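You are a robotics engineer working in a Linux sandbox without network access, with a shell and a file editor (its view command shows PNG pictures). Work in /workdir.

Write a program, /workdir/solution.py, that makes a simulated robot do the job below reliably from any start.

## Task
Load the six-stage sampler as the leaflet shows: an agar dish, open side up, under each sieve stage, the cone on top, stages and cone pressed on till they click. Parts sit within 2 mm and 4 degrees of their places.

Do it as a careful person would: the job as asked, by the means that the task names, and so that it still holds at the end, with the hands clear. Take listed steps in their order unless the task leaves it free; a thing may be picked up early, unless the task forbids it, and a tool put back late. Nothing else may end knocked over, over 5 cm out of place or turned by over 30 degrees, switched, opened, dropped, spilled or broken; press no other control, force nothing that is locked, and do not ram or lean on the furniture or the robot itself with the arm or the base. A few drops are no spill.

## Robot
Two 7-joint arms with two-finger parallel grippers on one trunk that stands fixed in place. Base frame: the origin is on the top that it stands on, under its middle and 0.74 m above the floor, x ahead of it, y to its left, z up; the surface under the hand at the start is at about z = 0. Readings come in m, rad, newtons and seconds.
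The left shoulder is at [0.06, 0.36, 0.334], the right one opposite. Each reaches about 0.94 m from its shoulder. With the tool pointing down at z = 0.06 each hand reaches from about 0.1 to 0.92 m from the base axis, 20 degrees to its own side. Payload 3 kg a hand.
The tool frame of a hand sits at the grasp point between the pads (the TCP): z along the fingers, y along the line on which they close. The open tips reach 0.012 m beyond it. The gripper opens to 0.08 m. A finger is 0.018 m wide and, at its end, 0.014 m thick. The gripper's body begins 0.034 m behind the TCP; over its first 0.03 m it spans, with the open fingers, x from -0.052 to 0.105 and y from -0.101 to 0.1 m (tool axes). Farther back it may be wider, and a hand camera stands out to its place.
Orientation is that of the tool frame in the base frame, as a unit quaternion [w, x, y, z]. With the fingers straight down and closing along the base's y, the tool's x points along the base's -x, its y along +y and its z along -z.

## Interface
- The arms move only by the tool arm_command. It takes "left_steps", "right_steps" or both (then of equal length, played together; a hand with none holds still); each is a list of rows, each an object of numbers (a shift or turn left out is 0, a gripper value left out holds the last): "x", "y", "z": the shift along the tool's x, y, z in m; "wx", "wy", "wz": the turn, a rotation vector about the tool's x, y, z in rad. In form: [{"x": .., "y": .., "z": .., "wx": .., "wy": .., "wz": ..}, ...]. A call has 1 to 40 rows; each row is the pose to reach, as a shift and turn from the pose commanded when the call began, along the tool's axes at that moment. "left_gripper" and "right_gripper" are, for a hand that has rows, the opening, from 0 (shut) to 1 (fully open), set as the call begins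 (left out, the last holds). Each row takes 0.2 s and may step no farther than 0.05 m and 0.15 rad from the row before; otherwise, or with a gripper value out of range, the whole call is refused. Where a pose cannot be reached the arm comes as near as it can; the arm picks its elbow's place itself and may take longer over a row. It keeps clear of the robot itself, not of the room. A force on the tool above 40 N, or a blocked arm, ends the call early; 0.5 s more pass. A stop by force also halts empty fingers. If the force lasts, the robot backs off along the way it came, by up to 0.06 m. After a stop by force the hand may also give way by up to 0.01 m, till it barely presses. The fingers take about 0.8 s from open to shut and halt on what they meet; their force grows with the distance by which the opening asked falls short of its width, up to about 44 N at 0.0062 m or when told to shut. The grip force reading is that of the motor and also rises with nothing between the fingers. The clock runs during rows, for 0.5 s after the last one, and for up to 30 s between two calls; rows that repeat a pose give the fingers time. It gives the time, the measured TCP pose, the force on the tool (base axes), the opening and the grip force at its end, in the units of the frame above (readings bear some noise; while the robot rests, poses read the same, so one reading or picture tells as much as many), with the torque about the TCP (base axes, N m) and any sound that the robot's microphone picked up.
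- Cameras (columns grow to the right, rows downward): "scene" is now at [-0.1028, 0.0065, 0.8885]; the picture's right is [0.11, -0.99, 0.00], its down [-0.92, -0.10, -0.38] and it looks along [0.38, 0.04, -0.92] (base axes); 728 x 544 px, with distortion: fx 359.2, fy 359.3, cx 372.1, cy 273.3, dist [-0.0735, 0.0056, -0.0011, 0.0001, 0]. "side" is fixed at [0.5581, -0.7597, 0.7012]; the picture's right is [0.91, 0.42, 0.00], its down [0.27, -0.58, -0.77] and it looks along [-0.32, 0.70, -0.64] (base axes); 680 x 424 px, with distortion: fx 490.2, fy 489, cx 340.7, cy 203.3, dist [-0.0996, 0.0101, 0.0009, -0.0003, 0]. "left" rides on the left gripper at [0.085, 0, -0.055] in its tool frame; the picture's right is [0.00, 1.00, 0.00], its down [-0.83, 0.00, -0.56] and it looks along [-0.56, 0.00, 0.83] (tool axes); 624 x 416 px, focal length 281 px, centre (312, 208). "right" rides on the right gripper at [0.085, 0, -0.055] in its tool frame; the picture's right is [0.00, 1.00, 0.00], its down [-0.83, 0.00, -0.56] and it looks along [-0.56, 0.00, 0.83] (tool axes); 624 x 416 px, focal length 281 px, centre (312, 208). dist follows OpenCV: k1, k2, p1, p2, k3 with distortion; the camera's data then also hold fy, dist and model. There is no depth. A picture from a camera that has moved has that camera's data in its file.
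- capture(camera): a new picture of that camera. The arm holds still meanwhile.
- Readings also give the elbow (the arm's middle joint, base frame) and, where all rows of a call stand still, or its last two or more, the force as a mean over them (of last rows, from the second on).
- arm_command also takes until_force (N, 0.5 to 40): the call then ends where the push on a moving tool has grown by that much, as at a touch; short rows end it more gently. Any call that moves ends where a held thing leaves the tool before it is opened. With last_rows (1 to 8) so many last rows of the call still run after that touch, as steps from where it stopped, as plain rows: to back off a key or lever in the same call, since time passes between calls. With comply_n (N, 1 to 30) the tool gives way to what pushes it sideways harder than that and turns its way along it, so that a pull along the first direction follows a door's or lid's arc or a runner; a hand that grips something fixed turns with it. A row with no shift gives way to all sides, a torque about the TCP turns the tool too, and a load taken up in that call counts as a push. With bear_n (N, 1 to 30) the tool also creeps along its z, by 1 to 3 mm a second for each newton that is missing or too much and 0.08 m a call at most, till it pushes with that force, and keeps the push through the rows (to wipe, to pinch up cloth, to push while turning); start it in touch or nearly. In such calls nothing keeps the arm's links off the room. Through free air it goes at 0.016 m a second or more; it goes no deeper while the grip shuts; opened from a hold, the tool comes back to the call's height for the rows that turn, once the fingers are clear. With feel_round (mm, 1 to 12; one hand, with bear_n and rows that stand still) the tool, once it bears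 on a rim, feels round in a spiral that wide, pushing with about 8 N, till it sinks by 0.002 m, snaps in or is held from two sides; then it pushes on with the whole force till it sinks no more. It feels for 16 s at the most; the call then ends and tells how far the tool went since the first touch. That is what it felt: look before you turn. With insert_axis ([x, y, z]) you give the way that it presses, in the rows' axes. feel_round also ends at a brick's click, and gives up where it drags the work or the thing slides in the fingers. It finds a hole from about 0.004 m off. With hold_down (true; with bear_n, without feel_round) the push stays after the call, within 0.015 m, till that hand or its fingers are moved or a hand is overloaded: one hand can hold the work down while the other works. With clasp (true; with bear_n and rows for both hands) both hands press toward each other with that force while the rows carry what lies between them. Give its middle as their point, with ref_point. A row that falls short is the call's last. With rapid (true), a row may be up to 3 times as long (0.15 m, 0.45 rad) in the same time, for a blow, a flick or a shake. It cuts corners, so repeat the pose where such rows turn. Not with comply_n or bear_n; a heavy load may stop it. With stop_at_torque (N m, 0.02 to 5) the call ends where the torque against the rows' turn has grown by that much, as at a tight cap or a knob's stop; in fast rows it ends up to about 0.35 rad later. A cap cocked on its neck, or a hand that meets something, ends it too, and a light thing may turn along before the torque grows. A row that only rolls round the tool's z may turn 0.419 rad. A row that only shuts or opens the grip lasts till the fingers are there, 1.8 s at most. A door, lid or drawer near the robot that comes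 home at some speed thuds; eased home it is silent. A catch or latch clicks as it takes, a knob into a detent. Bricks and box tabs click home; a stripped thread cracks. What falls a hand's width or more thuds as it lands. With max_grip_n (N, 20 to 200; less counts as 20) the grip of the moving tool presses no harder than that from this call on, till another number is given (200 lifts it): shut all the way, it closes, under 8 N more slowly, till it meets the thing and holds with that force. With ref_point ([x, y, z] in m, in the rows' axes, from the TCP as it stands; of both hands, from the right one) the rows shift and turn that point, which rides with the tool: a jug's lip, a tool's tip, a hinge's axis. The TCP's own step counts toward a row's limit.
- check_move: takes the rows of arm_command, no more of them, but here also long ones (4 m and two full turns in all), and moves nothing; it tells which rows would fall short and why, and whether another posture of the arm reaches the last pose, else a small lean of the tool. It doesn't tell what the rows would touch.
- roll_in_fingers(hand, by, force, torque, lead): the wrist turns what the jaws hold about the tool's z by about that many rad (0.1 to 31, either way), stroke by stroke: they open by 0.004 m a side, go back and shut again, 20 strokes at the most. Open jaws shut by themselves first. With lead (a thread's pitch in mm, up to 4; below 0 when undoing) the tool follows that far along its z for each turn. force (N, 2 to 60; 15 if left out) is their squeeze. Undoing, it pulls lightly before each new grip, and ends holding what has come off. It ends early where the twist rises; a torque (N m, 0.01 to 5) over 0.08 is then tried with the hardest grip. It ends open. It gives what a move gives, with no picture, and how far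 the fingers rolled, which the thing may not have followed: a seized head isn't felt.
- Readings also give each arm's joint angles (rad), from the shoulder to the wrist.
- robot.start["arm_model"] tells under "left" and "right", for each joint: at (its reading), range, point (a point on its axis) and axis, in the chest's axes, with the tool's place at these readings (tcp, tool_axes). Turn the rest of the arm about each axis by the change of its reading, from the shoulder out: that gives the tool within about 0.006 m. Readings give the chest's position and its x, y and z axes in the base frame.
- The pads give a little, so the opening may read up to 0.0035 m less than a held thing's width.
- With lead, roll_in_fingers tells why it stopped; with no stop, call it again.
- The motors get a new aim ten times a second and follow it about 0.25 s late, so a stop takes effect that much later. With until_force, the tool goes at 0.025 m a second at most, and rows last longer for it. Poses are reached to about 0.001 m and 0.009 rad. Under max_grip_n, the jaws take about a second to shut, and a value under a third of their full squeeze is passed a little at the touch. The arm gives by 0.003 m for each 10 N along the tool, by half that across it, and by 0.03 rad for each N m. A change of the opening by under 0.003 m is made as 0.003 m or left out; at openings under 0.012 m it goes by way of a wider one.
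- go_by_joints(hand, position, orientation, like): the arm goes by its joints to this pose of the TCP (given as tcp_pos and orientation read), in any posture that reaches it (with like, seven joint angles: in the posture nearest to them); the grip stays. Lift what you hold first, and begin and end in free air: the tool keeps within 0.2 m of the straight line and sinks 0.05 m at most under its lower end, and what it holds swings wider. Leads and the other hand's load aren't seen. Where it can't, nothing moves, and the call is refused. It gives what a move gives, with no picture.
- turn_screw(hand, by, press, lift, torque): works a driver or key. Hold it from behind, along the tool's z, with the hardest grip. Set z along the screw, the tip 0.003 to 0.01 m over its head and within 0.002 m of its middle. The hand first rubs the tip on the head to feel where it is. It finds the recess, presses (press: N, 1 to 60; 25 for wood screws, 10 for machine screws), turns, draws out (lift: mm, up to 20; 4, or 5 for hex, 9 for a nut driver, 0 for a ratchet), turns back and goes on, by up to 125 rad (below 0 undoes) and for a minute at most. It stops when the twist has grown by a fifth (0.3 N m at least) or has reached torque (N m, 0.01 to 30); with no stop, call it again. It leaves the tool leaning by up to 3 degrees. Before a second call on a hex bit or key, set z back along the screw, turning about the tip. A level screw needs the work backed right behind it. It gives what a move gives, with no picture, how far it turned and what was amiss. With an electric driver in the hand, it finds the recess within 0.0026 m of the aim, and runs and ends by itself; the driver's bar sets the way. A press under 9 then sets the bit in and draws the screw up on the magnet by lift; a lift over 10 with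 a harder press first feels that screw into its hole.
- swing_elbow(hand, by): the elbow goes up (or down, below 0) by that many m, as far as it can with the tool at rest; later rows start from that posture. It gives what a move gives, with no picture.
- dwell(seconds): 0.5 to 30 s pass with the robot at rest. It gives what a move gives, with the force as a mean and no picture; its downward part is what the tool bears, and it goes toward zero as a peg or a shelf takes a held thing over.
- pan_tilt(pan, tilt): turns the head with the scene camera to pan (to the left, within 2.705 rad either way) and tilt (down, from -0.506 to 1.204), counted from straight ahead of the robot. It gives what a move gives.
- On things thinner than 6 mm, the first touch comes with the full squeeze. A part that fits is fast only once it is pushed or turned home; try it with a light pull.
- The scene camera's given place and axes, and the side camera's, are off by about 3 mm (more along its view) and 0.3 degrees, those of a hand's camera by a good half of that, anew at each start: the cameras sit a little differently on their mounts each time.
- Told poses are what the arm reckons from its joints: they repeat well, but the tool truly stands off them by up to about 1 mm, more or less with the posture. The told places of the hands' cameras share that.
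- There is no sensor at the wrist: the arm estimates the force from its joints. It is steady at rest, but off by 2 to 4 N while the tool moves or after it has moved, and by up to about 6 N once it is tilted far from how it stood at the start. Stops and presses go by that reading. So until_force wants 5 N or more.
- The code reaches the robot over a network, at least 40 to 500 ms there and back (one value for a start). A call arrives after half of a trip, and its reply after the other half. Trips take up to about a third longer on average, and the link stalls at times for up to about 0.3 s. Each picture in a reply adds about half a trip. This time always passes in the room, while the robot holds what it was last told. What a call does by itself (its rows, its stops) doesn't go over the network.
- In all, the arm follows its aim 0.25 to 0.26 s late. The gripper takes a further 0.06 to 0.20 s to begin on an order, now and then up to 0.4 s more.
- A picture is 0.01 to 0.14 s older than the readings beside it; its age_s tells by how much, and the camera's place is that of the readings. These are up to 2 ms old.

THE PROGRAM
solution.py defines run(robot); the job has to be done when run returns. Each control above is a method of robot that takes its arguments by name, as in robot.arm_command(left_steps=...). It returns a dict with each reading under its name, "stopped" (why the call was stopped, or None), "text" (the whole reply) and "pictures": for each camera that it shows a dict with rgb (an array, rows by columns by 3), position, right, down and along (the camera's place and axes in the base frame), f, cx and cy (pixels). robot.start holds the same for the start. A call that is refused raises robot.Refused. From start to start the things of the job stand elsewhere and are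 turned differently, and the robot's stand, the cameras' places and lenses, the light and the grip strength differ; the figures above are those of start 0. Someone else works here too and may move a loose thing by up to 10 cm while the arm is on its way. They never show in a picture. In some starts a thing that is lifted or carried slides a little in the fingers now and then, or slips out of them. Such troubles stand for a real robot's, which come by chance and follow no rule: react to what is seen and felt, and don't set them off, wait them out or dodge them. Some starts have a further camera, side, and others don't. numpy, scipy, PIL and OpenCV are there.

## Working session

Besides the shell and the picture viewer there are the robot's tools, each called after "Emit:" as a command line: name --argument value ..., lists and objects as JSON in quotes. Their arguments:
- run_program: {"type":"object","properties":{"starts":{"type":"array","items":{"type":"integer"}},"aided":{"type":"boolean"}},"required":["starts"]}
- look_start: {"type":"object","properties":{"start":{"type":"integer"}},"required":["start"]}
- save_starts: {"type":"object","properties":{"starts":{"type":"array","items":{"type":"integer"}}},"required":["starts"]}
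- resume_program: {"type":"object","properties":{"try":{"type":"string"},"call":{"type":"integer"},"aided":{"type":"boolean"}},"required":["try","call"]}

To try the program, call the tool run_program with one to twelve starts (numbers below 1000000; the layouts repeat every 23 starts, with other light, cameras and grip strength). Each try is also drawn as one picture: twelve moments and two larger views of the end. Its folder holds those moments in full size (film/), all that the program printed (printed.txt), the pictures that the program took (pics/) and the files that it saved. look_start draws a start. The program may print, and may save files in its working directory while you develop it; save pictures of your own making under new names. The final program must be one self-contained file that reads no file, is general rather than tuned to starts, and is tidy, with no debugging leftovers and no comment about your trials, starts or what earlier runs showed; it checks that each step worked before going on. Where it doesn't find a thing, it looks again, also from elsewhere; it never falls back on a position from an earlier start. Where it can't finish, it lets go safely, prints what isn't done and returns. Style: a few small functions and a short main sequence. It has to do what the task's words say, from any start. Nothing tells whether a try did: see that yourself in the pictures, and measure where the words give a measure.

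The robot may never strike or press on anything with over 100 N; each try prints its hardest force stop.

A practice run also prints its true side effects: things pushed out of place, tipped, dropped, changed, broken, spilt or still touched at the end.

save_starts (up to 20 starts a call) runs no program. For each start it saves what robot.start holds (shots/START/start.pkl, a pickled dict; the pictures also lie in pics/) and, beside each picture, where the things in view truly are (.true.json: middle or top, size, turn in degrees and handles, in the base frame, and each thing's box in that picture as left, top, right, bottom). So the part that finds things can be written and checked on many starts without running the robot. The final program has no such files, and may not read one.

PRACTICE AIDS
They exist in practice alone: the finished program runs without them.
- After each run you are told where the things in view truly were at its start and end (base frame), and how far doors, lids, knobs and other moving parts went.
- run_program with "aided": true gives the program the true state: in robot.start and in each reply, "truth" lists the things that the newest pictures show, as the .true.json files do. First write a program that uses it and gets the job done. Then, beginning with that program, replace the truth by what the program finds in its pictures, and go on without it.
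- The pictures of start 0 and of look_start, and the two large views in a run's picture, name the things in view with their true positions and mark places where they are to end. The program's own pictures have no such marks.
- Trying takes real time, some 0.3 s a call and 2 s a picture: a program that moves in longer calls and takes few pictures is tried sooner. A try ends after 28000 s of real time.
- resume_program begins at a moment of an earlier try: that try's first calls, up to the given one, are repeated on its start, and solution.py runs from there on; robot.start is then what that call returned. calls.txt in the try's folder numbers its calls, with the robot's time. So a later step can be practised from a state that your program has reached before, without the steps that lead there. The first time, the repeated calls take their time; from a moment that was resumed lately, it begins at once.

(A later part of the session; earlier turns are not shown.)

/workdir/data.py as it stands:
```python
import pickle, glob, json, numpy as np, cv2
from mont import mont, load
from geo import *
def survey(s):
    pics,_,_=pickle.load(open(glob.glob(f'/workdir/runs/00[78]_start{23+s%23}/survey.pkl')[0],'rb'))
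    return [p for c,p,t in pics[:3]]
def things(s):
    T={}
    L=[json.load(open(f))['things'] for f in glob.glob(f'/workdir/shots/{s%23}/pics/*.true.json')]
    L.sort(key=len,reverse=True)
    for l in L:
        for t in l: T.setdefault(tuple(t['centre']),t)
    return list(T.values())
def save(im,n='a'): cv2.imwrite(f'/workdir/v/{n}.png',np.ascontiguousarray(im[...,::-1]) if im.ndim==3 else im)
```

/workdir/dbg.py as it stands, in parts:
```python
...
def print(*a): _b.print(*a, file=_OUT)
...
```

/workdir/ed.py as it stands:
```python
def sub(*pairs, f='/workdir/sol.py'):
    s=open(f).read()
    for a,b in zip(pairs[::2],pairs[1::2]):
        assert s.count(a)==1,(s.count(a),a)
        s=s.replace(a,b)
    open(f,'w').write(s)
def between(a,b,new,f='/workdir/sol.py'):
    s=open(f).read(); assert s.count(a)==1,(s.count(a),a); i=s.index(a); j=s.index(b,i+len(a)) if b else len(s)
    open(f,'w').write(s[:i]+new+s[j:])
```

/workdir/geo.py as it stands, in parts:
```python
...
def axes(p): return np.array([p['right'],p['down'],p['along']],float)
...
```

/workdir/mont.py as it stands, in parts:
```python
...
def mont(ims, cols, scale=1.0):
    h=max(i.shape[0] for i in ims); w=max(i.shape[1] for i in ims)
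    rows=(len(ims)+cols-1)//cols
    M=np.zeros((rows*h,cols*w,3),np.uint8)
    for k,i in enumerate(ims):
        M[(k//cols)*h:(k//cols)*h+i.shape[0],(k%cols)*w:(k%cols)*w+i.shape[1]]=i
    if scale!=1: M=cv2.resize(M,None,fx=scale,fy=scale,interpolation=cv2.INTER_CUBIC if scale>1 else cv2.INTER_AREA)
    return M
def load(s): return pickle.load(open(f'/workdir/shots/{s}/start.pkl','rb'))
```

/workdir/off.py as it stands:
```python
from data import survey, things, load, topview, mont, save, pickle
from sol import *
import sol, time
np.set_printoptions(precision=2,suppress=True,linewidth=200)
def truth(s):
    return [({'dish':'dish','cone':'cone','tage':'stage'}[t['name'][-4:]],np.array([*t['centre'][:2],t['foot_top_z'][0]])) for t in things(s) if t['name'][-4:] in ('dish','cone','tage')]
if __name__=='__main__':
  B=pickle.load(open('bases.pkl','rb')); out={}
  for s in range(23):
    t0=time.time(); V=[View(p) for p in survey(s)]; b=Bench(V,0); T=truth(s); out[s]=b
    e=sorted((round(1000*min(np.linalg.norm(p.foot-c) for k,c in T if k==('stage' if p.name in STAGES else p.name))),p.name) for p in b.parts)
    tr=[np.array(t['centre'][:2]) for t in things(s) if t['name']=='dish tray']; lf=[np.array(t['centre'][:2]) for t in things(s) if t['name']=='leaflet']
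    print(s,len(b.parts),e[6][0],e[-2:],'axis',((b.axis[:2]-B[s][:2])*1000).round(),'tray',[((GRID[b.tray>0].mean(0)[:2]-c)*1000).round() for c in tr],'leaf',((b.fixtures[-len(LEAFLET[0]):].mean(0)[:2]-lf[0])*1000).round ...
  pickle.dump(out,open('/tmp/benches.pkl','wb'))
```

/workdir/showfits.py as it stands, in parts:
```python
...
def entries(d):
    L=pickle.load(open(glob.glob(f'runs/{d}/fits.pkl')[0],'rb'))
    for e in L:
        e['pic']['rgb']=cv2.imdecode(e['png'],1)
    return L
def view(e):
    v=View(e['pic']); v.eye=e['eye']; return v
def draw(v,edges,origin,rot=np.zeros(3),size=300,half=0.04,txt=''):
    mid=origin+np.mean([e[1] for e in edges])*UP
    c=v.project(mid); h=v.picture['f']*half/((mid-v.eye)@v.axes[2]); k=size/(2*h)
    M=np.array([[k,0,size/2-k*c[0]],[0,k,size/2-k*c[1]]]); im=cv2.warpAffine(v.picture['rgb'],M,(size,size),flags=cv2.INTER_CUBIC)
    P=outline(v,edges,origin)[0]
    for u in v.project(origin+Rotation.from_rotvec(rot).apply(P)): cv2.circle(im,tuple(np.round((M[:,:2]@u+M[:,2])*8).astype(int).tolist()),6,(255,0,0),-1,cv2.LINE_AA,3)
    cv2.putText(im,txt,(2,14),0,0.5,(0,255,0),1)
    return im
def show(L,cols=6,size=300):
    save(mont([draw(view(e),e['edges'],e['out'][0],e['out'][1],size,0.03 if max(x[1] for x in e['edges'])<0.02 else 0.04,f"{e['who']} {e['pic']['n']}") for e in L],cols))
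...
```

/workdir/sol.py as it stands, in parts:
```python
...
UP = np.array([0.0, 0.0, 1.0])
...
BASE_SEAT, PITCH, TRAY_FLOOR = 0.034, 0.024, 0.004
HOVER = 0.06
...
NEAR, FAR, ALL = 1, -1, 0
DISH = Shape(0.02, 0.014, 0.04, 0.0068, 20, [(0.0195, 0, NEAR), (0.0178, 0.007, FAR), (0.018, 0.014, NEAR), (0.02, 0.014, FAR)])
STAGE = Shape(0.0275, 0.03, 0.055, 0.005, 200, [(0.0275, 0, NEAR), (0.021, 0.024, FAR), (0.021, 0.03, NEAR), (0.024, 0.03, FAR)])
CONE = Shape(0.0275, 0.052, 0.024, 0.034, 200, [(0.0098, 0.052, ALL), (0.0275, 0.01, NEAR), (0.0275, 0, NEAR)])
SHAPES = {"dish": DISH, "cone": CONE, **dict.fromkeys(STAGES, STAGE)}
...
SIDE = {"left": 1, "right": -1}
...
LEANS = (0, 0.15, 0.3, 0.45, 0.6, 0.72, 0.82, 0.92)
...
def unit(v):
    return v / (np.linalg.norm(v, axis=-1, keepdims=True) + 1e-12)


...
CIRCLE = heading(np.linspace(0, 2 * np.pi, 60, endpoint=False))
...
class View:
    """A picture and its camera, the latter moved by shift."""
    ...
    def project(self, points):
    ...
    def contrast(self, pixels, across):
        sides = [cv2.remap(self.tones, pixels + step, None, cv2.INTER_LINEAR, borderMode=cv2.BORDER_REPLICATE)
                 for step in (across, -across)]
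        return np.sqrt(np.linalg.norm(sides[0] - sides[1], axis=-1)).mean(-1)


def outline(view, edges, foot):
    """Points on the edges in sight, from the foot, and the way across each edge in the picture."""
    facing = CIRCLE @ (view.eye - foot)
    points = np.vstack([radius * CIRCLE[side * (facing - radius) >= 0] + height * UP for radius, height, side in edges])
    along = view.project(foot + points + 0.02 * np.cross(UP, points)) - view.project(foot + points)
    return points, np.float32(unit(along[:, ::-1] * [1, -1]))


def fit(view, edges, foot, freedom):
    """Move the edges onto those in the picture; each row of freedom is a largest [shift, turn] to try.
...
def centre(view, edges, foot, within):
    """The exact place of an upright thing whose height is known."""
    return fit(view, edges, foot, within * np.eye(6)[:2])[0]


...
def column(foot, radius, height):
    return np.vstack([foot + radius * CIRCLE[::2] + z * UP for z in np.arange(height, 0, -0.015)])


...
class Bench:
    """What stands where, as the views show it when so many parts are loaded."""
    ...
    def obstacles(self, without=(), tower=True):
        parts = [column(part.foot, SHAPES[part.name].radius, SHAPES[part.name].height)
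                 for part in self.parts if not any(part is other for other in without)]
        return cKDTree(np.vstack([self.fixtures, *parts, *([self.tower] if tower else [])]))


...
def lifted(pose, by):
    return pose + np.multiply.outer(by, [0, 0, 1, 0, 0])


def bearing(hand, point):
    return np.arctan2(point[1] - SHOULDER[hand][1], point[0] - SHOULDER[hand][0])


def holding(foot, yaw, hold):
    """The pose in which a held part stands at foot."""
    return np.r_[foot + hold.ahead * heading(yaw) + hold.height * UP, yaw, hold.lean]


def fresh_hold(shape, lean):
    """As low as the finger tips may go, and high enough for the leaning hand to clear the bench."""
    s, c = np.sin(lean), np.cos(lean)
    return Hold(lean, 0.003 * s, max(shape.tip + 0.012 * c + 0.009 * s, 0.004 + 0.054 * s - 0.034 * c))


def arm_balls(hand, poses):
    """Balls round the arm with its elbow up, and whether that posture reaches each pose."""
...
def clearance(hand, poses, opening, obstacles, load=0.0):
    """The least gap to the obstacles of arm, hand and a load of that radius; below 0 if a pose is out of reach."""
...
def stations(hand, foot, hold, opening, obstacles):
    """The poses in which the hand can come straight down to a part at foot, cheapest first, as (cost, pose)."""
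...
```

Emit:
resume_program --try "011_start18" --call 371 --aided true

```text
start 18: the program ran to its end; ended at 570 s after 48 calls; force stops 0; side effects: none; picture: runs/013_start18/film.png
truly, at the start (base frame, m): small agar dish middle [0.427, 0.097, 0.007], turned 161.0 degrees; small agar dish middle [0.247, -0.097, 0.011], turned 163.0 degrees; small agar dish middle [0.337, -0.438, 0.007], turned -86.0 degrees; small agar dish middle [0.6, -0.047, 0.007], turned -161.0 degrees; small agar dish middle [0.282, -0.257, 0.011], turned 46.0 degrees; small agar dish middle [0.446, -0.042, 0.007], turned -138.0 degrees; sieve stage middle [0.103, 0.207, 0.015], turned 64.0 degrees; sieve stage middle [0.258, 0.19, 0.015], turned 60.0 degrees; sieve stage middle [0.372, 0.44, 0.015], turned -137.0 degrees; sieve stage middle [0.328, 0.334, 0.015], turned 46.0 degrees; sieve stage middle [0.158, 0.063, 0.015], turned -72.0 degrees; sieve stage middle [0.42, 0.304, 0.015], turned -99.0 degrees; inlet cone middle [0.363, 0.21, 0.026], turned -119.0 degrees; leaflet middle [0.634, 0.232, 0.133], turned -88.0 degrees; dish tray middle [0.312, -0.203, 0.005], turned -87.0 degrees
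truly, at the end (base frame, m): small agar dish middle [0.282, 0.047, 0.161], turned 17.0 degrees; sieve stage middle [0.282, 0.048, 0.049], turned 29.0 degrees; sieve stage middle [0.282, 0.048, 0.073], turned 69.0 degrees; sieve stage middle [0.282, 0.048, 0.097], turned 154.0 degrees; sieve stage middle [0.282, 0.048, 0.121], turned -81.0 degrees; sieve stage middle [0.282, 0.048, 0.145], turned -123.0 degrees; sieve stage middle [0.282, 0.048, 0.169], turned -162.0 degrees; inlet cone middle [0.363, 0.21, 0.026], turned -119.0 degrees; dish tray middle [0.312, -0.203, 0.005], turned -87.0 degrees; leaflet middle [0.634, 0.232, 0.133], turned -88.0 degrees
, [0.282, 0.047], 0)]
y [282.5  46.8 171.9] F [-3.9  3.9 31.2] T [ 3.  -0.3] snap, snap, snap 
y [282.5  47.  171.9] F [-2.7  1.2 28.2] T [1.9 0. ]  
y [282.5  47.  171.8] F [-2.8  1.1 28. ] T [1.9 0. ]  
y [282.5  47.  171.8] F [-2.8  1.  28. ] T [ 1.8 -0.1]  
y [282.4  47.2 171.8] F [-2.7 -1.5 27.4] T [ 1.  -0.1]  
y [282.4  47.2 171.8] F [-2.7 -1.5 27.5] T [ 1.  -0.2]  
y [282.4  47.2 171.8] F [-2.7 -1.5 27.4] T [ 1.  -0.2]  
[(0.034, [0.282, 0.048], 0), (0.058, [0.282, 0.048], 0), (0.082, [0.282, 0.048], 0), (0.106, [0.282, 0.048], 0), (0.13, [0.282, 0.048], 0), (0.154, [0.282, 0.048], 0)]
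-y [282.4  47.2 171.8] F [-2.6 -1.6 27.3] T [ 1.1 -0.1]  
-y [282.4  47.2 171.7] F [-2.6 -1.6 27.3] T [1.1 0. ]  
-y [282.4  47.2 171.7] F [-2.5 -1.5 27.3] T [ 1.  -0.1]  
-y [282.5  47.  171.7] F [-2.5  0.9 27.8] T [1.2 0.6]  
-y [282.5  47.  171.7] F [-2.4  0.9 27.8] T [1.  0.6]  
-y [282.5  46.8 171.7] F [-2.2  4.8 29. ] T [0.8 1.5]  
-y [282.5  46.8 171.7] F [-2.1  4.8 28.8] T [0.8 1.5]  
[(0.034, [0.282, 0.048], 0), (0.058, [0.282, 0.048], 0), (0.082, [0.282, 0.048], 0), (0.106, [0.282, 0.048], 0), (0.13, [0.282, 0.047], 0), (0.154, [0.282, 0.047], 0)]
u [282.6  47.1 171.9] F [-1.5  1.4 25.1] T [0.6 1.1]  
u [282.5  47.2 171.9] F [-0.2 -0.9 19.4] T [0.1 0.8]  
u [282.4  47.4 171.9] F [ 1.2 -2.5 13.7] T [-0.3  0.6]  
u [282.4  47.3 171.9] F [ 2.1 -1.7  9.3] T [0.2 0.3]  
u [282.2  47.5 172. ] F [ 3.3 -3.3  3.6] T [-0.1  0. ]  
[(0.034, [0.282, 0.048], 0), (0.058, [0.282, 0.048], 0), (0.082, [0.282, 0.048], 0), (0.106, [0.282, 0.048], 0), (0.13, [0.282, 0.048], 0), (0.154, [0.282, 0.048], 0)]
y [282.2  47.5 172. ] F [ 3.3 -3.3  3.9] T [0.2 0.4]  
y [282.2  47.5 172. ] F [ 3.1 -3.2  3.9] T [0.5 0.3]  
y [282.3  47.8 172. ] F [ 3.1 -6.9  2.7] T [0.7 0. ]  
y [282.3  47.9 172. ] F [ 3.  -6.9  2.9] T [1.1 0.1]  
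y [282.3  47.9 172. ] F [ 3.  -6.9  2.7] T [1.2 0.2]  
y [282.3  47.9 172. ] F [ 3.1 -6.7  2.9] T [1.3 0.3]  
[(0.034, [0.282, 0.048], 0), (0.058, [0.282, 0.048], 0), (0.082, [0.282, 0.048], 0), (0.106, [0.282, 0.048], 0), (0.13, [0.282, 0.048], 0), (0.154, [0.282, 0.048], 0)]
-y [282.3  47.9 171.9] F [ 3.  -6.8  2.9] T [1.5 0.4]  
-y [282.3  47.8 171.9] F [ 2.9 -4.6  3.7] T [1.6 0.3]  
-y [282.3  47.6 171.9] F [ 2.2 -1.8  4.6] T [2.1 0. ]  
 [282.3  47.5 171.9] F [-0.2 -0.8  0.3] T [1.3 1. ]  
[(0.034, [0.282, 0.048], 0), (0.058, [0.282, 0.048], 0), (0.082, [0.282, 0.048], 0), (0.106, [0.282, 0.048], 0), (0.13, [0.282, 0.048], 0), (0.154, [0.282, 0.048], 0)]
```

```bash
cd /workdir && head -14 runs/013_start18/printed.txt
```

```text
 [282.1  47.5 180.6] F [0. 0. 0.] T [0. 0.]  
 [282.2  47.3 175.1] F [-0.2 -0.7  1. ] T [ 0.7 -0.5]  
p [282.5  47.2 173.6] F [-0.1  0.1  2.8] T [ 0.7 -0.6]  
p [282.7  47.  173.5] F [-1.1  0.9  7.4] T [ 1.3 -0.7]  
p [282.8  47.  173.4] F [-2.1  0.7 12.5] T [ 1.4 -0.3]  
p [282.6  46.9 173.4] F [-0.5  1.4 14.4] T [ 1.6 -1. ]  
p [282.7  46.7 173.3] F [-1.2  3.6 20. ] T [ 1.6 -0.2]  
p [282.5  47.1 172.2] F [-3.2  2.6 21.6] T [ 2.7 -0.5] snap 
p [282.5  47.  172.2] F [-3.3  2.8 26.5] T [ 3.3 -0.6]  
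p [282.4  47.  171.9] F [-4.5  4.8 31.7] T [ 2.8 -0.4] pop, pop, pop 
[(0.034, [0.282, 0.048], 0), (0.058, [0.282, 0.048], 0), (0.082, [0.282, 0.048], 0), (0.106, [0.282, 0.048], 0), (0.13, [0.282, 0.048], 0), (0.154, [0.282, 0.047], 0)]
y [282.5  46.8 171.9] F [-3.9  3.9 31.2] T [ 3.  -0.3] snap, snap, snap 
y [282.5  47.  171.9] F [-2.7  1.2 28.2] T [1.9 0. ]  
y [282.5  47.  171.8] F [-2.8  1.1 28. ] T [1.9 0. ]  
```

```bash
cd /workdir && cat > a1.py <<'E'
from showfits import *
for d in ['011_start11','011_start15','011_start18','011_start6','011_start9']:
    for e in entries(d):
        if e['who']!='seen_hold': continue
        T=e['pic']['truth']; h=max(x[1] for x in e['edges'])
        t=min(T,key=lambda t:np.linalg.norm(np.array(t['centre'])-e['foot']-[0,0,h/2])+0.02*(abs(t['size'][2]-h)>0.007))
        dd=(np.array(t['centre'])-e['foot']-[0,0,h/2])*1000
        if np.linalg.norm(dd)>1.6 or t['tilt']>1: print(d,e['pic']['n'],t['name'],dd,t['tilt'])
E
python a1.py; grep -v "fit calib" runs/011_start9/log.txt | cut -c1-150 | tail -14; cat runs/011_start2/log.txt | cut -c1-150;  tail -5 runs/011_start2/calls.txt; python - <<'E'
import sys; sys.path.insert(0,'/workdir')
from showfits import *
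L=[e for d in ['011_start11','011_start15'] for e in entries(d) if e['who']=='seen_hold']
show(L[:8]+L[-7:],5,300)
E
```

```text
011_start15 175 sieve stage [-1.04  1.18 -0.61] 0
011_start18 187 small agar dish [-0.5 -1.5 -0.6] 1
calibrate left mount [-1.1   1.02  1.03] axis [269.46  52.79   0.  ]
calibrate right mount [-1.3  -1.02  1.47] axis [268.89  52.93   0.  ]
plan_grasp dish [478.26  91.5    0.  ] left twist 0.30 lean 0.0
  fit pick pic47 d[-0.12  0.93  0.  ] turn 0.0 sc 1.76 true-fit [-0.14 -0.43  0.  ] tilt 0
  c51 t97.6 left [477.9  92.7  19. ] F[-0.8  0.2 -0.2] o0.0384 q3 -0.103  
SETBACK there is no room to put it down
plan_grasp dish [477.26  90.9    0.  ] left twist 0.30 lean 0.0
  fit pick pic64 d[0.79 1.11 0.  ] turn 0.0 sc 1.78 true-fit [-0.05 -0.02  0.  ] tilt 0
  c70 t122.2 left [478.1  92.3  18.6] F[0.4 0.6 1.4] o0.0384 q3 -0.129  
SETBACK there is no room to put it down
plan_grasp dish [480.41  84.18   0.  ] left twist 0.30 lean 0.0
  fit pick pic83 d[-0.    0.57  0.  ] turn 0.0 sc 1.79 true-fit [-0.41  0.25  0.  ] tilt 0
  c86 t144.5 left [480.7  84.7  19.3] F[-0.3  0.1  0.3] o0.0384 q3 -0.133  
SETBACK there is no room to put it down
  fit calibrate pic10 d[2.79 3.38 0.  ] turn 0.0 sc 2.55 
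  fit calibrate pic12 d[0.91 2.1  0.  ] turn 0.0 sc 2.87 
  fit calibrate pic14 d[-0.16 -1.02  0.  ] turn 0.0 sc 2.38 
  fit calibrate pic17 d[ 0.37 -0.76  0.  ] turn 0.0 sc 2.24 
calibrate left mount [-3.38  0.43  2.69] axis [247.69 166.02   0.  ]
  fit calibrate pic20 d[3.54 6.32 0.  ] turn 0.0 sc 2.55 
  fit calibrate pic23 d[ 0.32 -3.57  0.  ] turn 0.0 sc 2.39 
  fit calibrate pic25 d[ 0.2  -0.26  0.  ] turn 0.0 sc 2.40 
  fit calibrate pic28 d[-0.43  3.94  0.  ] turn 0.0 sc 2.85 
  fit calibrate pic30 d[ 0.06 -0.29  0.  ] turn 0.0 sc 2.37 
27 55.3 s arm_command
28 55.4 s capture
29 56.7 s arm_command
30 56.8 s capture
31 62.2 s arm_command
```

View /workdir/v/a.png

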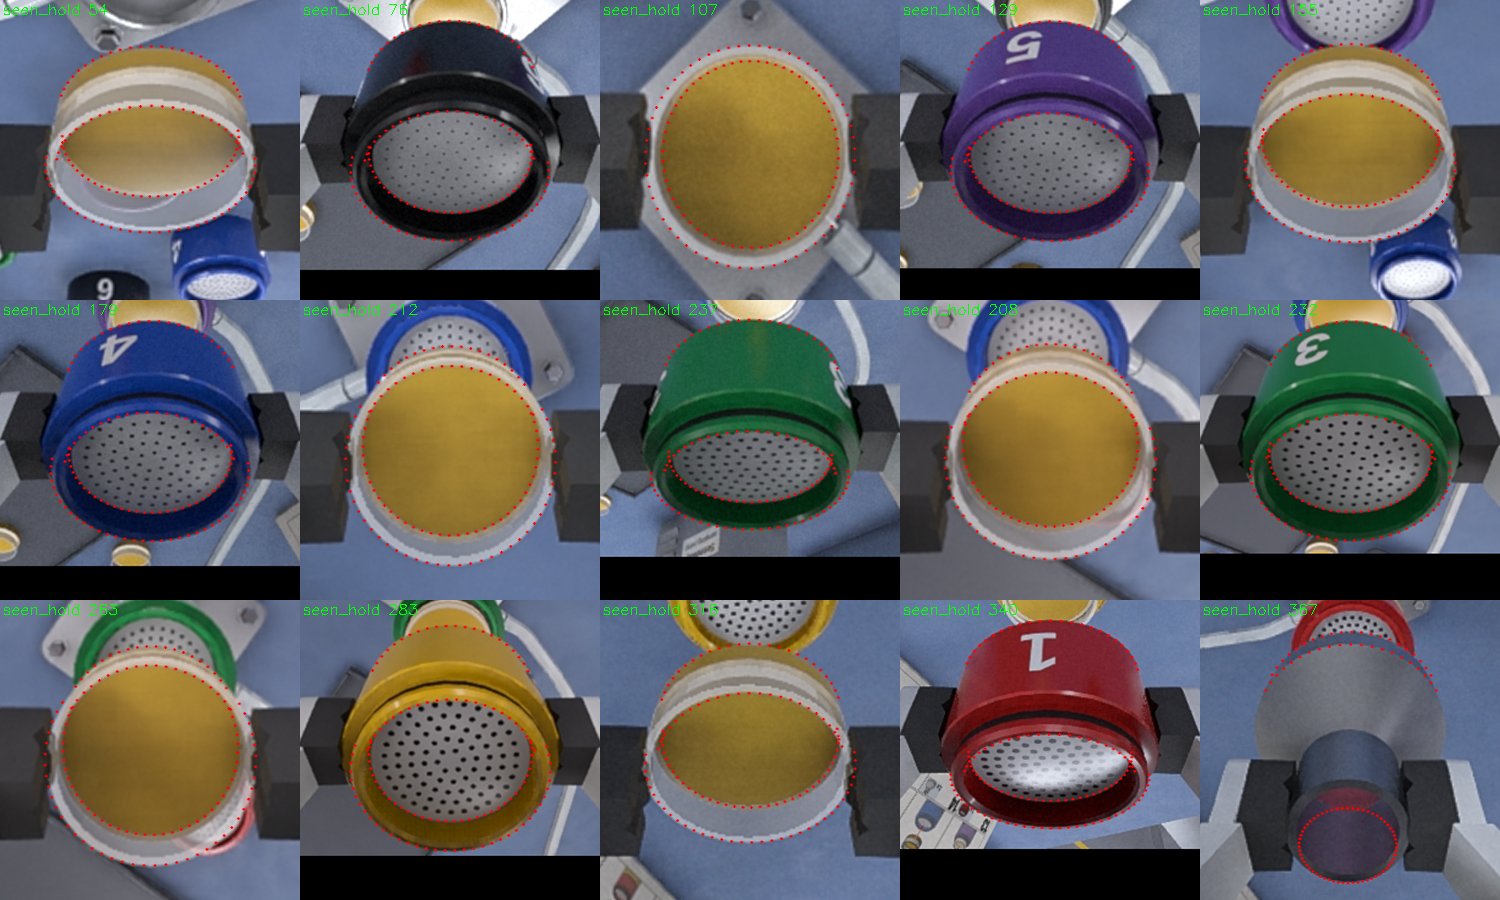

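```bash
cd /workdir && cat > a2.py <<'E'
from showfits import *
E=[e for d in ['011_start11','011_start15','011_start18','011_start6','011_start9'] for e in entries(d) if e['who'] in('seen_hold','pick')]
for kind,shape in (('dish',DISH),('stage',STAGE),('cone',CONE)):
    L=[e for e in E if abs(max(x[1] for x in e['edges'])-shape.height)<1e-4]
    V=[view(e) for e in L]; F=[e['foot'] if e['who']=='seen_hold' else e['out'][0] for e in L]
    for v in V: v.masks=None
    edges=[list(x) for x in shape.edges]
    for it in range(3):
        G=[]
        for v,f in zip(V,F):
            ray=unit(f+UP*shape.height/2-v.eye); a=unit(np.cross(ray,v.axes[1])); b=np.cross(ray,a)
            G.append(fit(v,edges,f,np.c_[[a,b],np.zeros((2,3))]*0.002)[0])
        for k in range(len(edges)):
            rs=edges[k][0]+np.arange(-10,11)*0.0001; S=[]
            for r in rs:
                ed=[(r,*edges[k][1:])]; s=0
                for v,g in zip(V,G):
                    P,ac=outline(v,ed,g) if (edges[k][2]*(CIRCLE@(v.eye-g)-r)>=0).any() else ([],0)
                    if len(P): s+=v.contrast(v.project(g+P)[None],ac)[0]
                S.append(s/len(V))
            edges[k][0]=round(rs[np.argmax(S)],4)
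            if it==2: print('  ',edges[k],round(max(S),2))
        D=np.array([(g-f)@v.axes.T for v,g,f in zip(V,G,F)])*1000; m=np.array([e['who']=='seen_hold' for e in L])
        print(kind,len(L),[float(e[0]) for e in edges],D[m].mean(0),D[m].std(0))
E
python a2.py
```

```text
dish 41 [0.0191, 0.0177, 0.018, 0.0199] [ 0.05 -0.53  0.18] [0.27 0.53 0.17]
dish 41 [0.0191, 0.0177, 0.018, 0.0199] [ 0.04 -0.53  0.17] [0.26 0.52 0.17]
   [np.float64(0.0191), 0, 1] 1.49
   [np.float64(0.0177), 0.007, -1] 1.54
   [np.float64(0.018), 0.014, 1] 1.66
   [np.float64(0.0199), 0.014, -1] 1.94
dish 41 [0.0191, 0.0177, 0.018, 0.0199] [ 0.04 -0.53  0.17] [0.26 0.52 0.17]
stage 35 [0.0266, 0.0208, 0.0208, 0.0233] [ 0.7  -0.46  0.18] [0.52 0.69 0.27]
stage 35 [0.0266, 0.0205, 0.0206, 0.0231] [ 0.29 -0.47  0.18] [0.2  0.64 0.25]
   [np.float64(0.0266), 0, 1] 1.42
   [np.float64(0.0205), 0.024, -1] 2.11
   [np.float64(0.0206), 0.03, 1] 1.69
   [np.float64(0.023), 0.03, -1] 1.47
stage 35 [0.0266, 0.0205, 0.0206, 0.023] [ 0.32 -0.45  0.18] [0.24 0.62 0.24]
cone 4 [0.0101, 0.0277, 0.0279] [-0.22  0.79 -0.21] [0.17 0.37 0.11]
cone 4 [0.0101, 0.0276, 0.0278] [-0.21  0.68 -0.18] [0.12 0.38 0.11]
   [np.float64(0.0101), 0.052, 0] 1.92
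   [np.float64(0.0275), 0.01, 1] 1.21
   [np.float64(0.0278), 0, 1] 1.02
cone 4 [0.0101, 0.0275, 0.0278] [-0.22  0.66 -0.18] [0.14 0.36 0.1 ]
```

```bash
cd /workdir && ls /tmp/benches.pkl || python off.py >/dev/null; cat > a3.py <<'E'
from off import *
import sys
B=pickle.load(open('/tmp/benches.pkl','rb'))
def why(b,p,hand):
    shape=SHAPES[p.name]; ob=b.obstacles([p]); print(hand,p)
    for lean in LEANS:
        s=''
        for twist in SIDE[hand]*np.arange(-3.0,3.1,0.15):
            pose=holding(p.foot,bearing(hand,p.foot)+twist,fresh_hold(shape,lean)); P=lifted(pose,np.linspace(0,HOVER,3))
            balls,r=arm_balls(hand,P)
            g=[ob.query(m)[0].min()-rad for m,rad in balls]
            s+='.' if not r.all() else '0123456789AB'[np.argmin(g)] if min(g)<0.001 else 'h' if clearance(hand,P,shape.grip+.01,ob)<=0.001 else '#'
        print(f'{lean:.2f}',s)
if __name__=='__main__':
  for s,xy,hands in ((0,(0.007,0.207),SIDE),(5,(0.62,-0.04),SIDE)):
    b=B[s]; p=min(b.parts,key=lambda p:np.linalg.norm(p.foot[:2]-xy)); b.parts=[p]
    for h in hands: why(b,p,h)
  save(mont([cv2.resize(survey(0)[2]['rgb'],(728,544)),cv2.resize(survey(5)[2]['rgb'],(728,544)),cv2.resize(survey(0)[0]['rgb'],(728,544)),cv2.resize(survey(5)[1]['rgb'],(728,544))],2))
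E
python a3.py
```

```text
/tmp/benches.pkl
left Part(name='yellow', foot=array([0.01, 0.21, 0.  ]))
0.00 .........................................
0.15 .........................................
0.30 .........................................
0.45 .........................................
0.60 .........................................
0.72 ................###000000................
0.82 ..............#####00000065..............
0.92 ............#######001000444#............
right Part(name='yellow', foot=array([0.01, 0.21, 0.  ]))
0.00 66666666666666666666666666666666666666666
0.15 66666666666666666666666666666666666666666
0.30 ...565556666669999911111111111h8888889...
0.45 .....5655666999AAA111122111111hhh888.....
0.60 .......556999AAAAA112233321112hhhh.......
0.72 .......599A99AAAAA210333332123hhhh.......
0.82 ........A8999AAAAAA20337732223hhh........
0.92 ........88999AAAAAA230377712344hh........
left Part(name='dish', foot=array([ 0.62, -0.04,  0.  ]))
0.00 hhhhhhhhhhhhhhhhhhhhhhhhhhhhhhhhhhhhhhhhh
0.15 hhhhhhhhhhhhhhhhhhhhhhhhhhhhhhhhhhhhhhhhh
0.30 hhhhhhhhhhhhhhhhhhhhhhhhhhhhhhhhhhhhhhhhh
0.45 ..hhhhhh3333333333.....hhhhhh0011hhhhhh..
0.60 ....h3333333333...........h700011222h....
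0.72 ......3333333...............0000122......
0.82 .......333333...............700112.......
0.92 .......33333.................71212.......
right Part(name='dish', foot=array([ 0.62, -0.04,  0.  ]))
0.00 hhhhhhhhhhhhhhhhhhhhhhhhhhhhhhhhhhhhhhhhh
0.15 hhhhhhhhhhhhhhhhhhhhhhhhhhhhhhhhhhhhhhhhh
0.30 .hhhhhhhhhhhhhhhhhhhhhhhhhhhhhhhhhhhhhhh.
0.45 ...hhhhhhhhhhhh11000hhhhhhhh3333333333...
0.60 .....hhhhhhh3221100...hhhhh333333333.....
0.72 ......hhhhh33222.........h333333333......
0.82 .......hhh33332...........33333333.......
0.92 .......hhh3333.............3333333.......
```

View /workdir/v/a.png

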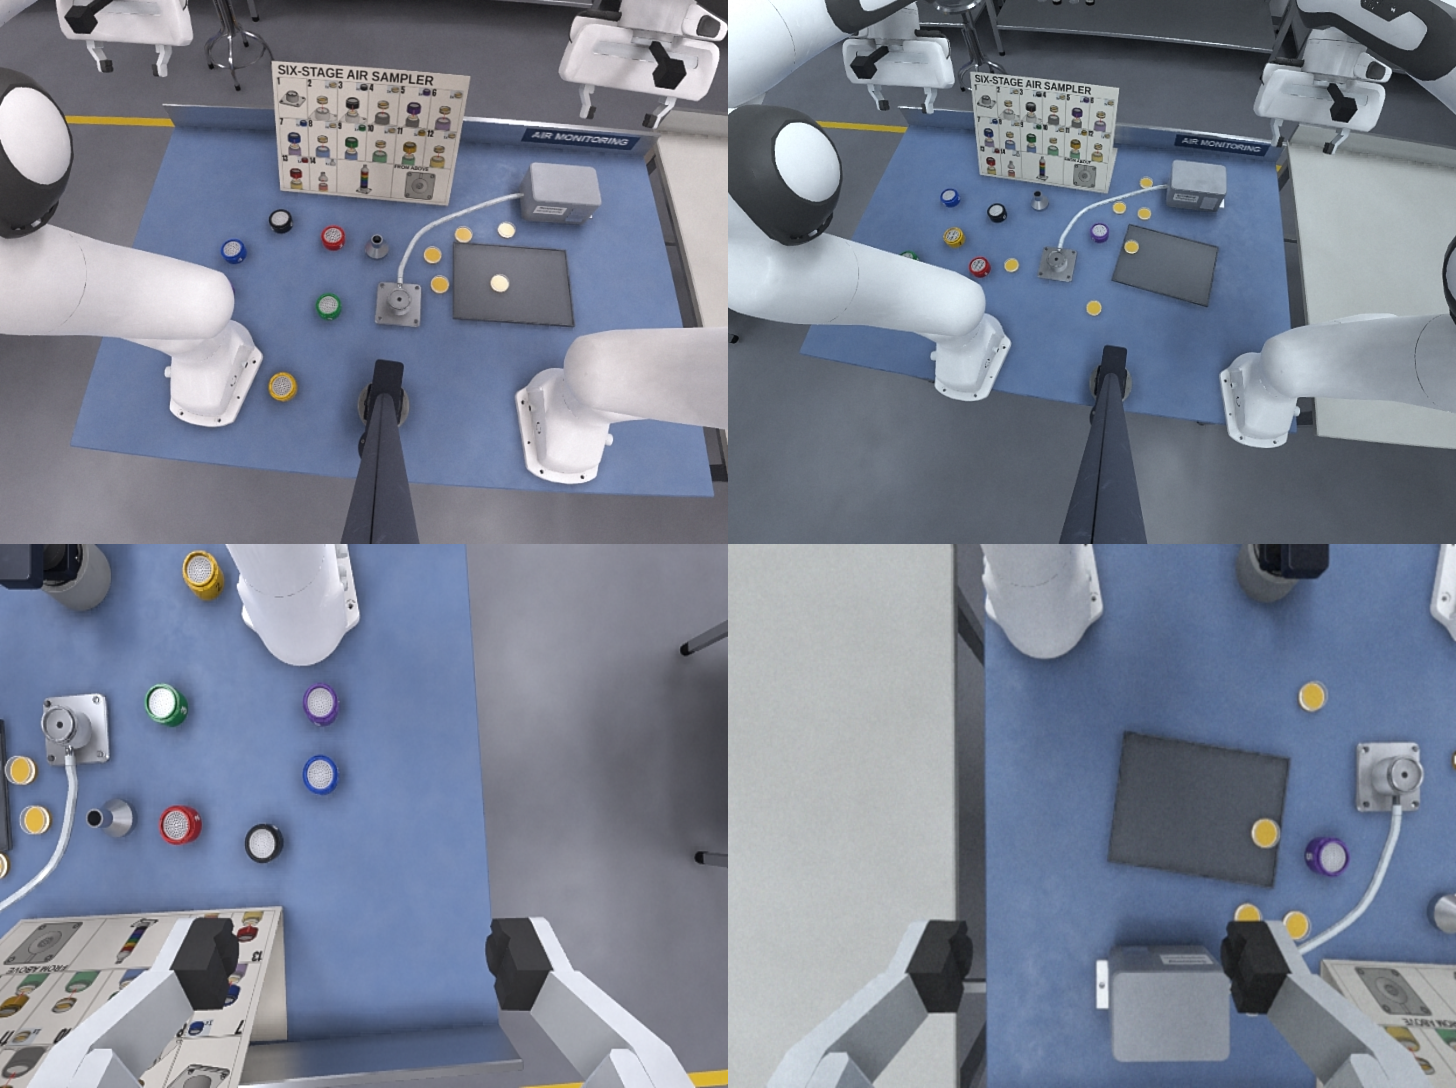

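```bash
cd /workdir && cat > a4.py <<'E'
from a3 import *
b=B[0]; p=min(b.parts,key=lambda p:np.linalg.norm(p.foot[:2]-(0.007,0.207))); b.parts=[q for q in b.parts if q.name in('yellow','red','cone')]
b.seat_height=BASE_SEAT+PITCH*4; b.tower=column(b.axis,STAGE.radius,b.seat_height+DISH.height)
why(b,p,'left'); print(b.axis)
b=B[5]; p=min(b.parts,key=lambda p:np.linalg.norm(p.foot[:2]-(0.62,-0.04))); b.parts=[p]
print(p.foot*1000,[c*1000 for k,c in truth(5) if c[0]>0.58], b.axis)
ims=[]
G=np.mgrid[-0.15:0.15:0.0005,-0.15:0.15:0.0005,0:1][...,0].transpose(1,2,0)+p.foot
for pic in survey(5)[1:]:
    v=View(pic); im=cv2.remap(pic['rgb'],v.project(G+0.007*UP),None,cv2.INTER_CUBIC)
    for q in b.fixtures:
        u=(q-G[0,0])/0.0005
        if q[2]<0.13: cv2.circle(im,(int(u[1]),int(u[0])),1,(255,0,0),-1)
    ims.append(im)
save(mont(ims,2))
E
python a4.py
```

```text
left Part(name='yellow', foot=array([0.01, 0.21, 0.  ]))
0.00 .........................................
0.15 .........................................
0.30 .........................................
0.45 .........................................
0.60 .........................................
0.72 ................###000000................
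0.82 ..............#####00000065..............
0.92 ............#######001000444#............
[ 0.22 -0.    0.  ]
[623.72 -36.17   0.  ] [array([621., -28.,   0.])] [0.3  0.19 0.  ]
```

View /workdir/v/a.png

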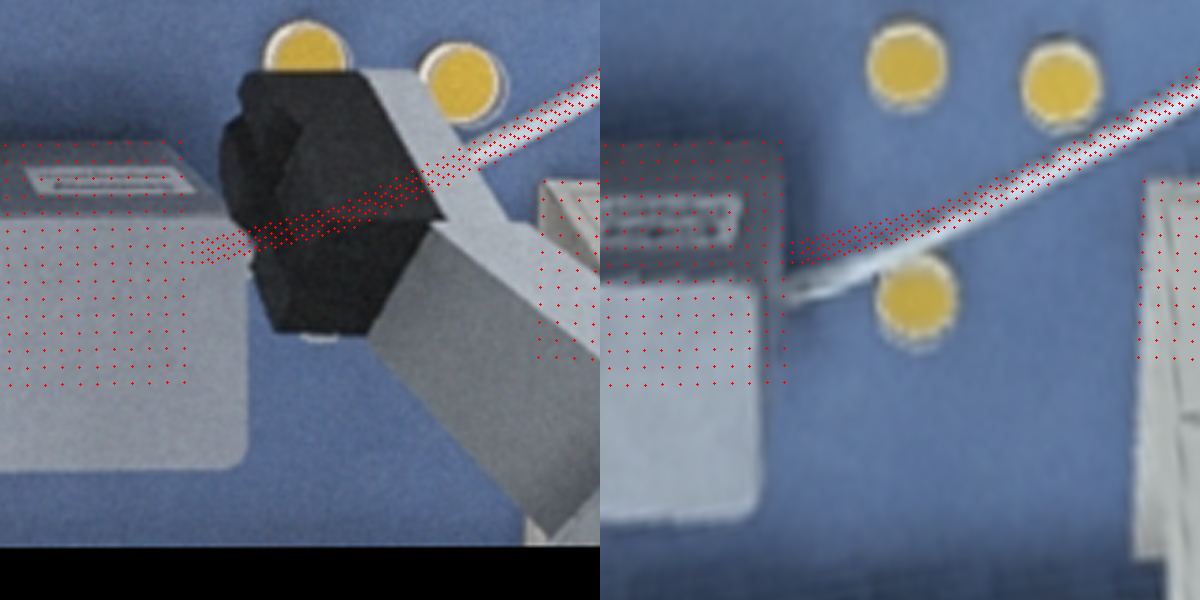

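```bash
cd /workdir && python - <<'E'
from ed import *
sub("[(0.0195, 0, NEAR), (0.0178, 0.007, FAR), (0.018, 0.014, NEAR), (0.02, 0.014, FAR)]","[(0.0191, 0, NEAR), (0.0177, 0.007, FAR), (0.018, 0.014, NEAR), (0.0199, 0.014, FAR)]",
"[(0.0275, 0, NEAR), (0.021, 0.024, FAR), (0.021, 0.03, NEAR), (0.024, 0.03, FAR)]","[(0.0266, 0, NEAR), (0.0205, 0.024, FAR), (0.0206, 0.03, NEAR), (0.023, 0.03, FAR)]",
"[(0.0098, 0.052, ALL), (0.0275, 0.01, NEAR), (0.0275, 0, NEAR)]","[(0.0101, 0.052, ALL), (0.0275, 0.01, NEAR), (0.0275, 0, NEAR)]")
E
cat > a5.py <<'E'
from showfits import *
import sys
E=[e for d in sys.argv[1:] for e in entries(d) if e['who'] in('seen_hold',)]
rng=np.random.default_rng(1)
for kind,shape in (('dish',DISH),('stage',STAGE),('cone',CONE)):
    L=[e for e in E if abs(max(x[1] for x in e['edges'])-shape.height)<1e-4]; R=[]
    for e in L:
        v=view(e); ahead=unit(e['freedom'][0,:3]); side=np.cross(UP,ahead)
        lean=np.arctan2(-v.axes[2][2],-v.axes[2]@ahead)-np.arctan2(.83,.56); lean=np.arccos(-v.axes[2]@ahead)-0.977
        fr=np.array([[*0.012*ahead,0,0,0],[*0.012*UP,0,0,0],[0,0,0,*0.3*side]])
        out=[]
        for k in range(3):
            f,t,sc=fit(v,shape.edges,e['foot']+(k>0)*(rng.uniform(-1,1,2)*0.008)@[ahead,UP],fr)
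            out.append([(f-e['foot'])@ahead*1000,(f-e['foot'])[2]*1000,np.degrees(t@side),sc])
        out=np.array(out); R.append([abs(lean),*out[0],np.ptp(out[:,:3],axis=0).max(),out[:,3].max()-out[0,3]])
    R=np.array(R); R=R[np.argsort(R[:,0])]
    print(kind,len(R),np.median(R,0),R.std(0))
    for r in R:
        if abs(r[1:3]).max()>1.3 or abs(r[3])>2 or r[5]>1.5: print('   ',r)
E
python a5.py 011_start11 011_start15 011_start18 011_start6
```

```text
dish 19 [ 1.04 -0.27 -0.35  0.07  1.67  0.12  0.  ] [0.3  0.65 0.71 0.79 0.1  0.05 0.  ]
    [ 0.89 -1.37 -0.62  0.15  1.58  0.14  0.01]
    [ 1.19 -0.06 -1.47 -0.27  1.67  0.04  0.01]
stage 17 [ 1.04  0.21 -0.31 -0.47  1.78  0.06  0.  ] [0.22 0.98 1.07 2.8  0.21 0.09 0.  ]
    [ 0.27 -3.71  1.27 11.16  1.69  0.26  0.  ]
    [ 0.59  0.36 -3.23 -1.86  1.78  0.37  0.01]
    [ 1.04  0.09 -1.42 -0.47  1.81  0.05  0.01]
    [ 1.04  0.85 -2.06 -1.07  2.12  0.04  0.  ]
    [ 1.04 -0.03 -1.75 -0.35  1.61  0.21  0.  ]
    [ 1.19  0.48 -1.87  0.12  1.83  0.04  0.01]
cone 2 [ 0.97  0.08 -0.16  1.68  1.26  6.85  0.03] [0.07 0.3  0.87 2.83 0.09 6.78 0.02]
    [ 0.89 -0.22 -1.03  4.52  1.17 13.63  0.05]
```

```bash
cd /workdir && cat > a6.py <<'E'
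from showfits import *
E=[e for d in ['011_start15','011_start18'] for e in entries(d) if e['who'] in('seen_hold','pick','place') and e['edges'][0][1]>0.05]
ed=[(0.0101,0.052,0),(0.0118,0.052,0),(0.012,0.032,1),(0.0275,0.01,1),(0.0266,0,1)]
ims=[draw(view(e),ed,centre(view(e),ed[:1],e['foot'] if e['who']!='pick' else e['out'][0],0.002),size=450) for e in E]
save(mont(ims,3))
E
python a6.py
```

```text
(no output)
```

View /workdir/v/a.png

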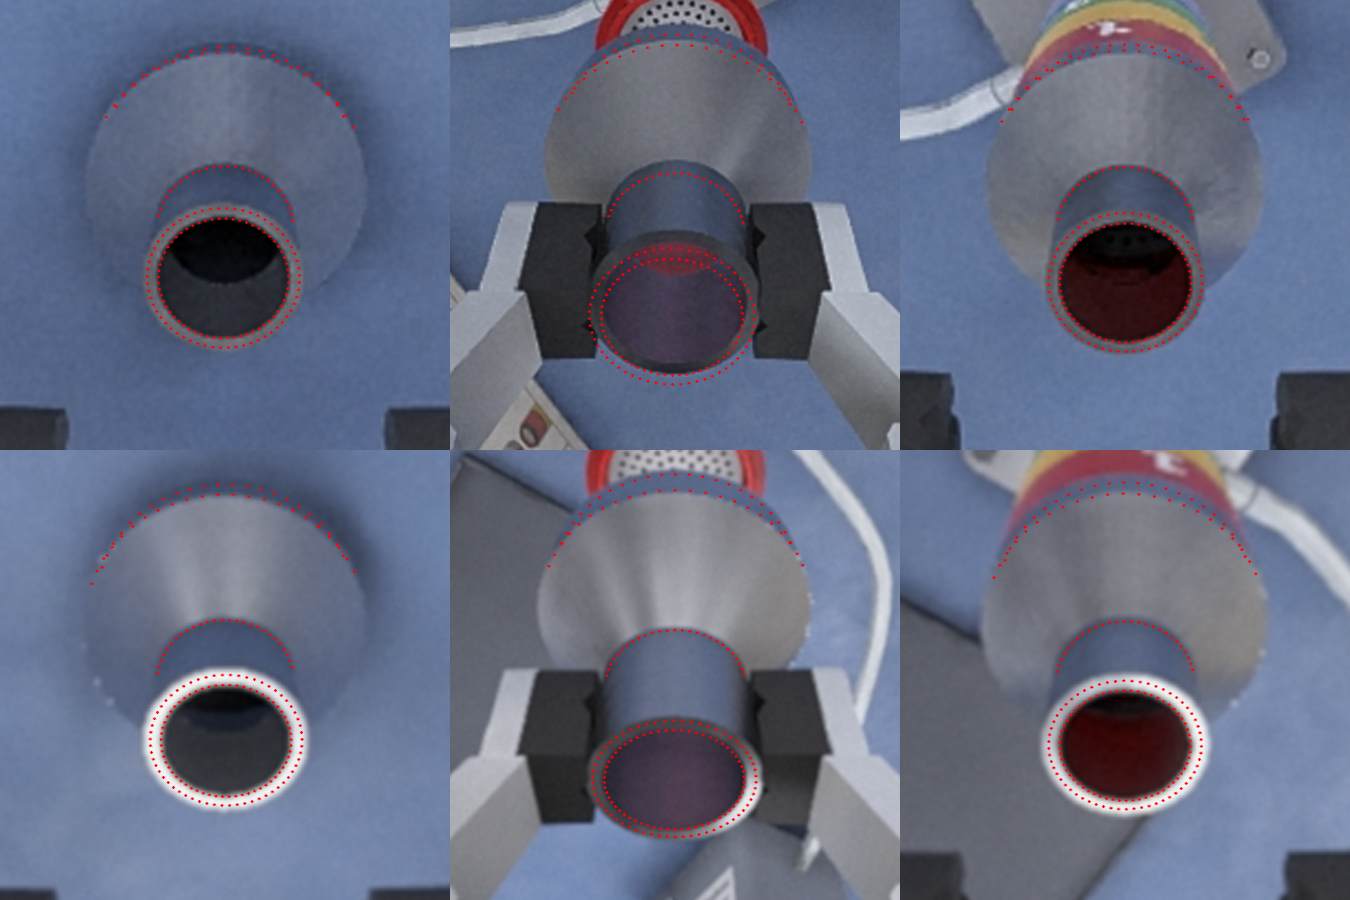

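```bash
cd /workdir && ls runs/011_start9/pics | grep png | tr '\n' ' '; cat runs/011_start9/pics/$(ls runs/011_start9/pics | grep scene.json | head -1) | head -c 700; cat mont.py
```

```text
000_left.png 000_right.png 000_scene.png 000_side.png 007_left.png 008_right.png 009_scene.png 012_left.png 016_left.png 018_left.png 022_left.png 024_left.png 028_left.png 032_right.png 036_right.png 038_right.png 042_right.png 044_right.png 048_right.png 051_left.png 052_right.png 053_scene.png 058_left.png 065_left.png 069_left.png 071_left.png 072_right.png 073_scene.png 078_left.png 087_left.png 091_left.png 093_left.png 094_right.png 095_scene.png 100_left.png 105_left.png 109_left.png {"position": [-0.0988, -0.0019, 0.8915], "right": [-0.0309, -0.9995, 0.0], "down": [-0.9028, 0.0279, -0.4291], "along": [0.4289, -0.0133, -0.9033], "f": 420.2, "cx": 372.1, "cy": 273.3, "fy": 420.3, "dist": [-0.0735, 0.0056, -0.0011, 0.0001, 0], "model": "radial", "age_s": 0.035}import sys, cv2, numpy as np, pickle
def mont(ims, cols, scale=1.0):
    h=max(i.shape[0] for i in ims); w=max(i.shape[1] for i in ims)
    rows=(len(ims)+cols-1)//cols
    M=np.zeros((rows*h,cols*w,3),np.uint8)
    for k,i in enumerate(ims):
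        M[(k//cols)*h:(k//cols)*h+i.shape[0],(k%cols)*w:(k%cols)*w+i.shape[1]]=i
    if scale!=1: M=cv2.resize(M,None,fx=scale,fy=scale,interpolation=cv2.INTER_CUBIC if scale>1 else cv2.INTER_AREA)
    return M
def load(s): return pickle.load(open(f'/workdir/shots/{s}/start.pkl','rb'))
```

```bash
cd /workdir && cat >> showfits.py <<'E'
def pic(d,n):
    import json
    f=glob.glob(f'runs/{d}/pics/{n:03d}_*.png')[0]; p=json.load(open(f[:-3]+'json')); p['rgb']=cv2.imread(f)[...,::-1].copy(); return p
def overlay(b,p):
    v=View(p); im=p['rgb'].copy()
    for u in v.project(b.fixtures[b.fixtures[:,2]<0.1][::3]): cv2.circle(im,tuple(np.int32(u).tolist()),0,(255,0,0),-1)
    for q in b.parts: cv2.putText(im,q.name[:3],tuple(np.int32(v.project(q.foot)).tolist()),0,0.4,(0,255,0),1)
    return im
E
cat > a7.py <<'E'
from showfits import *
from a3 import why
d='011_start9'
b=Bench([View(pic(d,n)) for n in (7,8,9)],0); print(b.axis*1000,[(p.name,(p.foot*1000).round()) for p in b.parts])
for ax in (b.axis,np.array([.26946,.05279,0])):
    print(len(stations('left',ax+BASE_SEAT*UP,fresh_hold(DISH,0),0.05,b.obstacles(tower=False))))
E
python a7.py; diff sol.py <(head -n $(wc -l < sol.py) runs/011_start9/solution.py) | head -30
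```

```text
[270.  52.   0.] [('dish', array([ 188., -170.,    0.])), ('dish', array([ 148., -271.,    0.])), ('dish', array([ 270., -417.,    0.])), ('yellow', array([397., 233.,   0.])), ('blue', array([504., 412.,   0.])), ('dish', array([478.,  88.,   0.])), ('purple', array([328., 346.,   0.])), ('green', array([215., 307.,   0.])), ('dish', array([ 295., -212.,    4.])), ('red', array([367.,  93.,   0.])), ('black', array([427., 311.,   0.])), ('cone', array([166., 205.,   0.])), ('dish', array([467., -62.,   0.]))]
32
0
24,26c24,26
< DISH = Shape(0.02, 0.014, 0.04, 0.0068, 20, [(0.0191, 0, NEAR), (0.0177, 0.007, FAR), (0.018, 0.014, NEAR), (0.0199, 0.014, FAR)])
< STAGE = Shape(0.0275, 0.03, 0.055, 0.005, 200, [(0.0266, 0, NEAR), (0.0205, 0.024, FAR), (0.0206, 0.03, NEAR), (0.023, 0.03, FAR)])
< CONE = Shape(0.0275, 0.052, 0.024, 0.034, 200, [(0.0101, 0.052, ALL), (0.0275, 0.01, NEAR), (0.0275, 0, NEAR)])
---
> DISH = Shape(0.02, 0.014, 0.04, 0.0068, 20, [(0.0195, 0, NEAR), (0.0178, 0.007, FAR), (0.018, 0.014, NEAR), (0.02, 0.014, FAR)])
> STAGE = Shape(0.0275, 0.03, 0.055, 0.005, 200, [(0.0275, 0, NEAR), (0.021, 0.024, FAR), (0.021, 0.03, NEAR), (0.024, 0.03, FAR)])
> CONE = Shape(0.0275, 0.052, 0.024, 0.034, 200, [(0.0098, 0.052, ALL), (0.0275, 0.01, NEAR), (0.0275, 0, NEAR)])
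```

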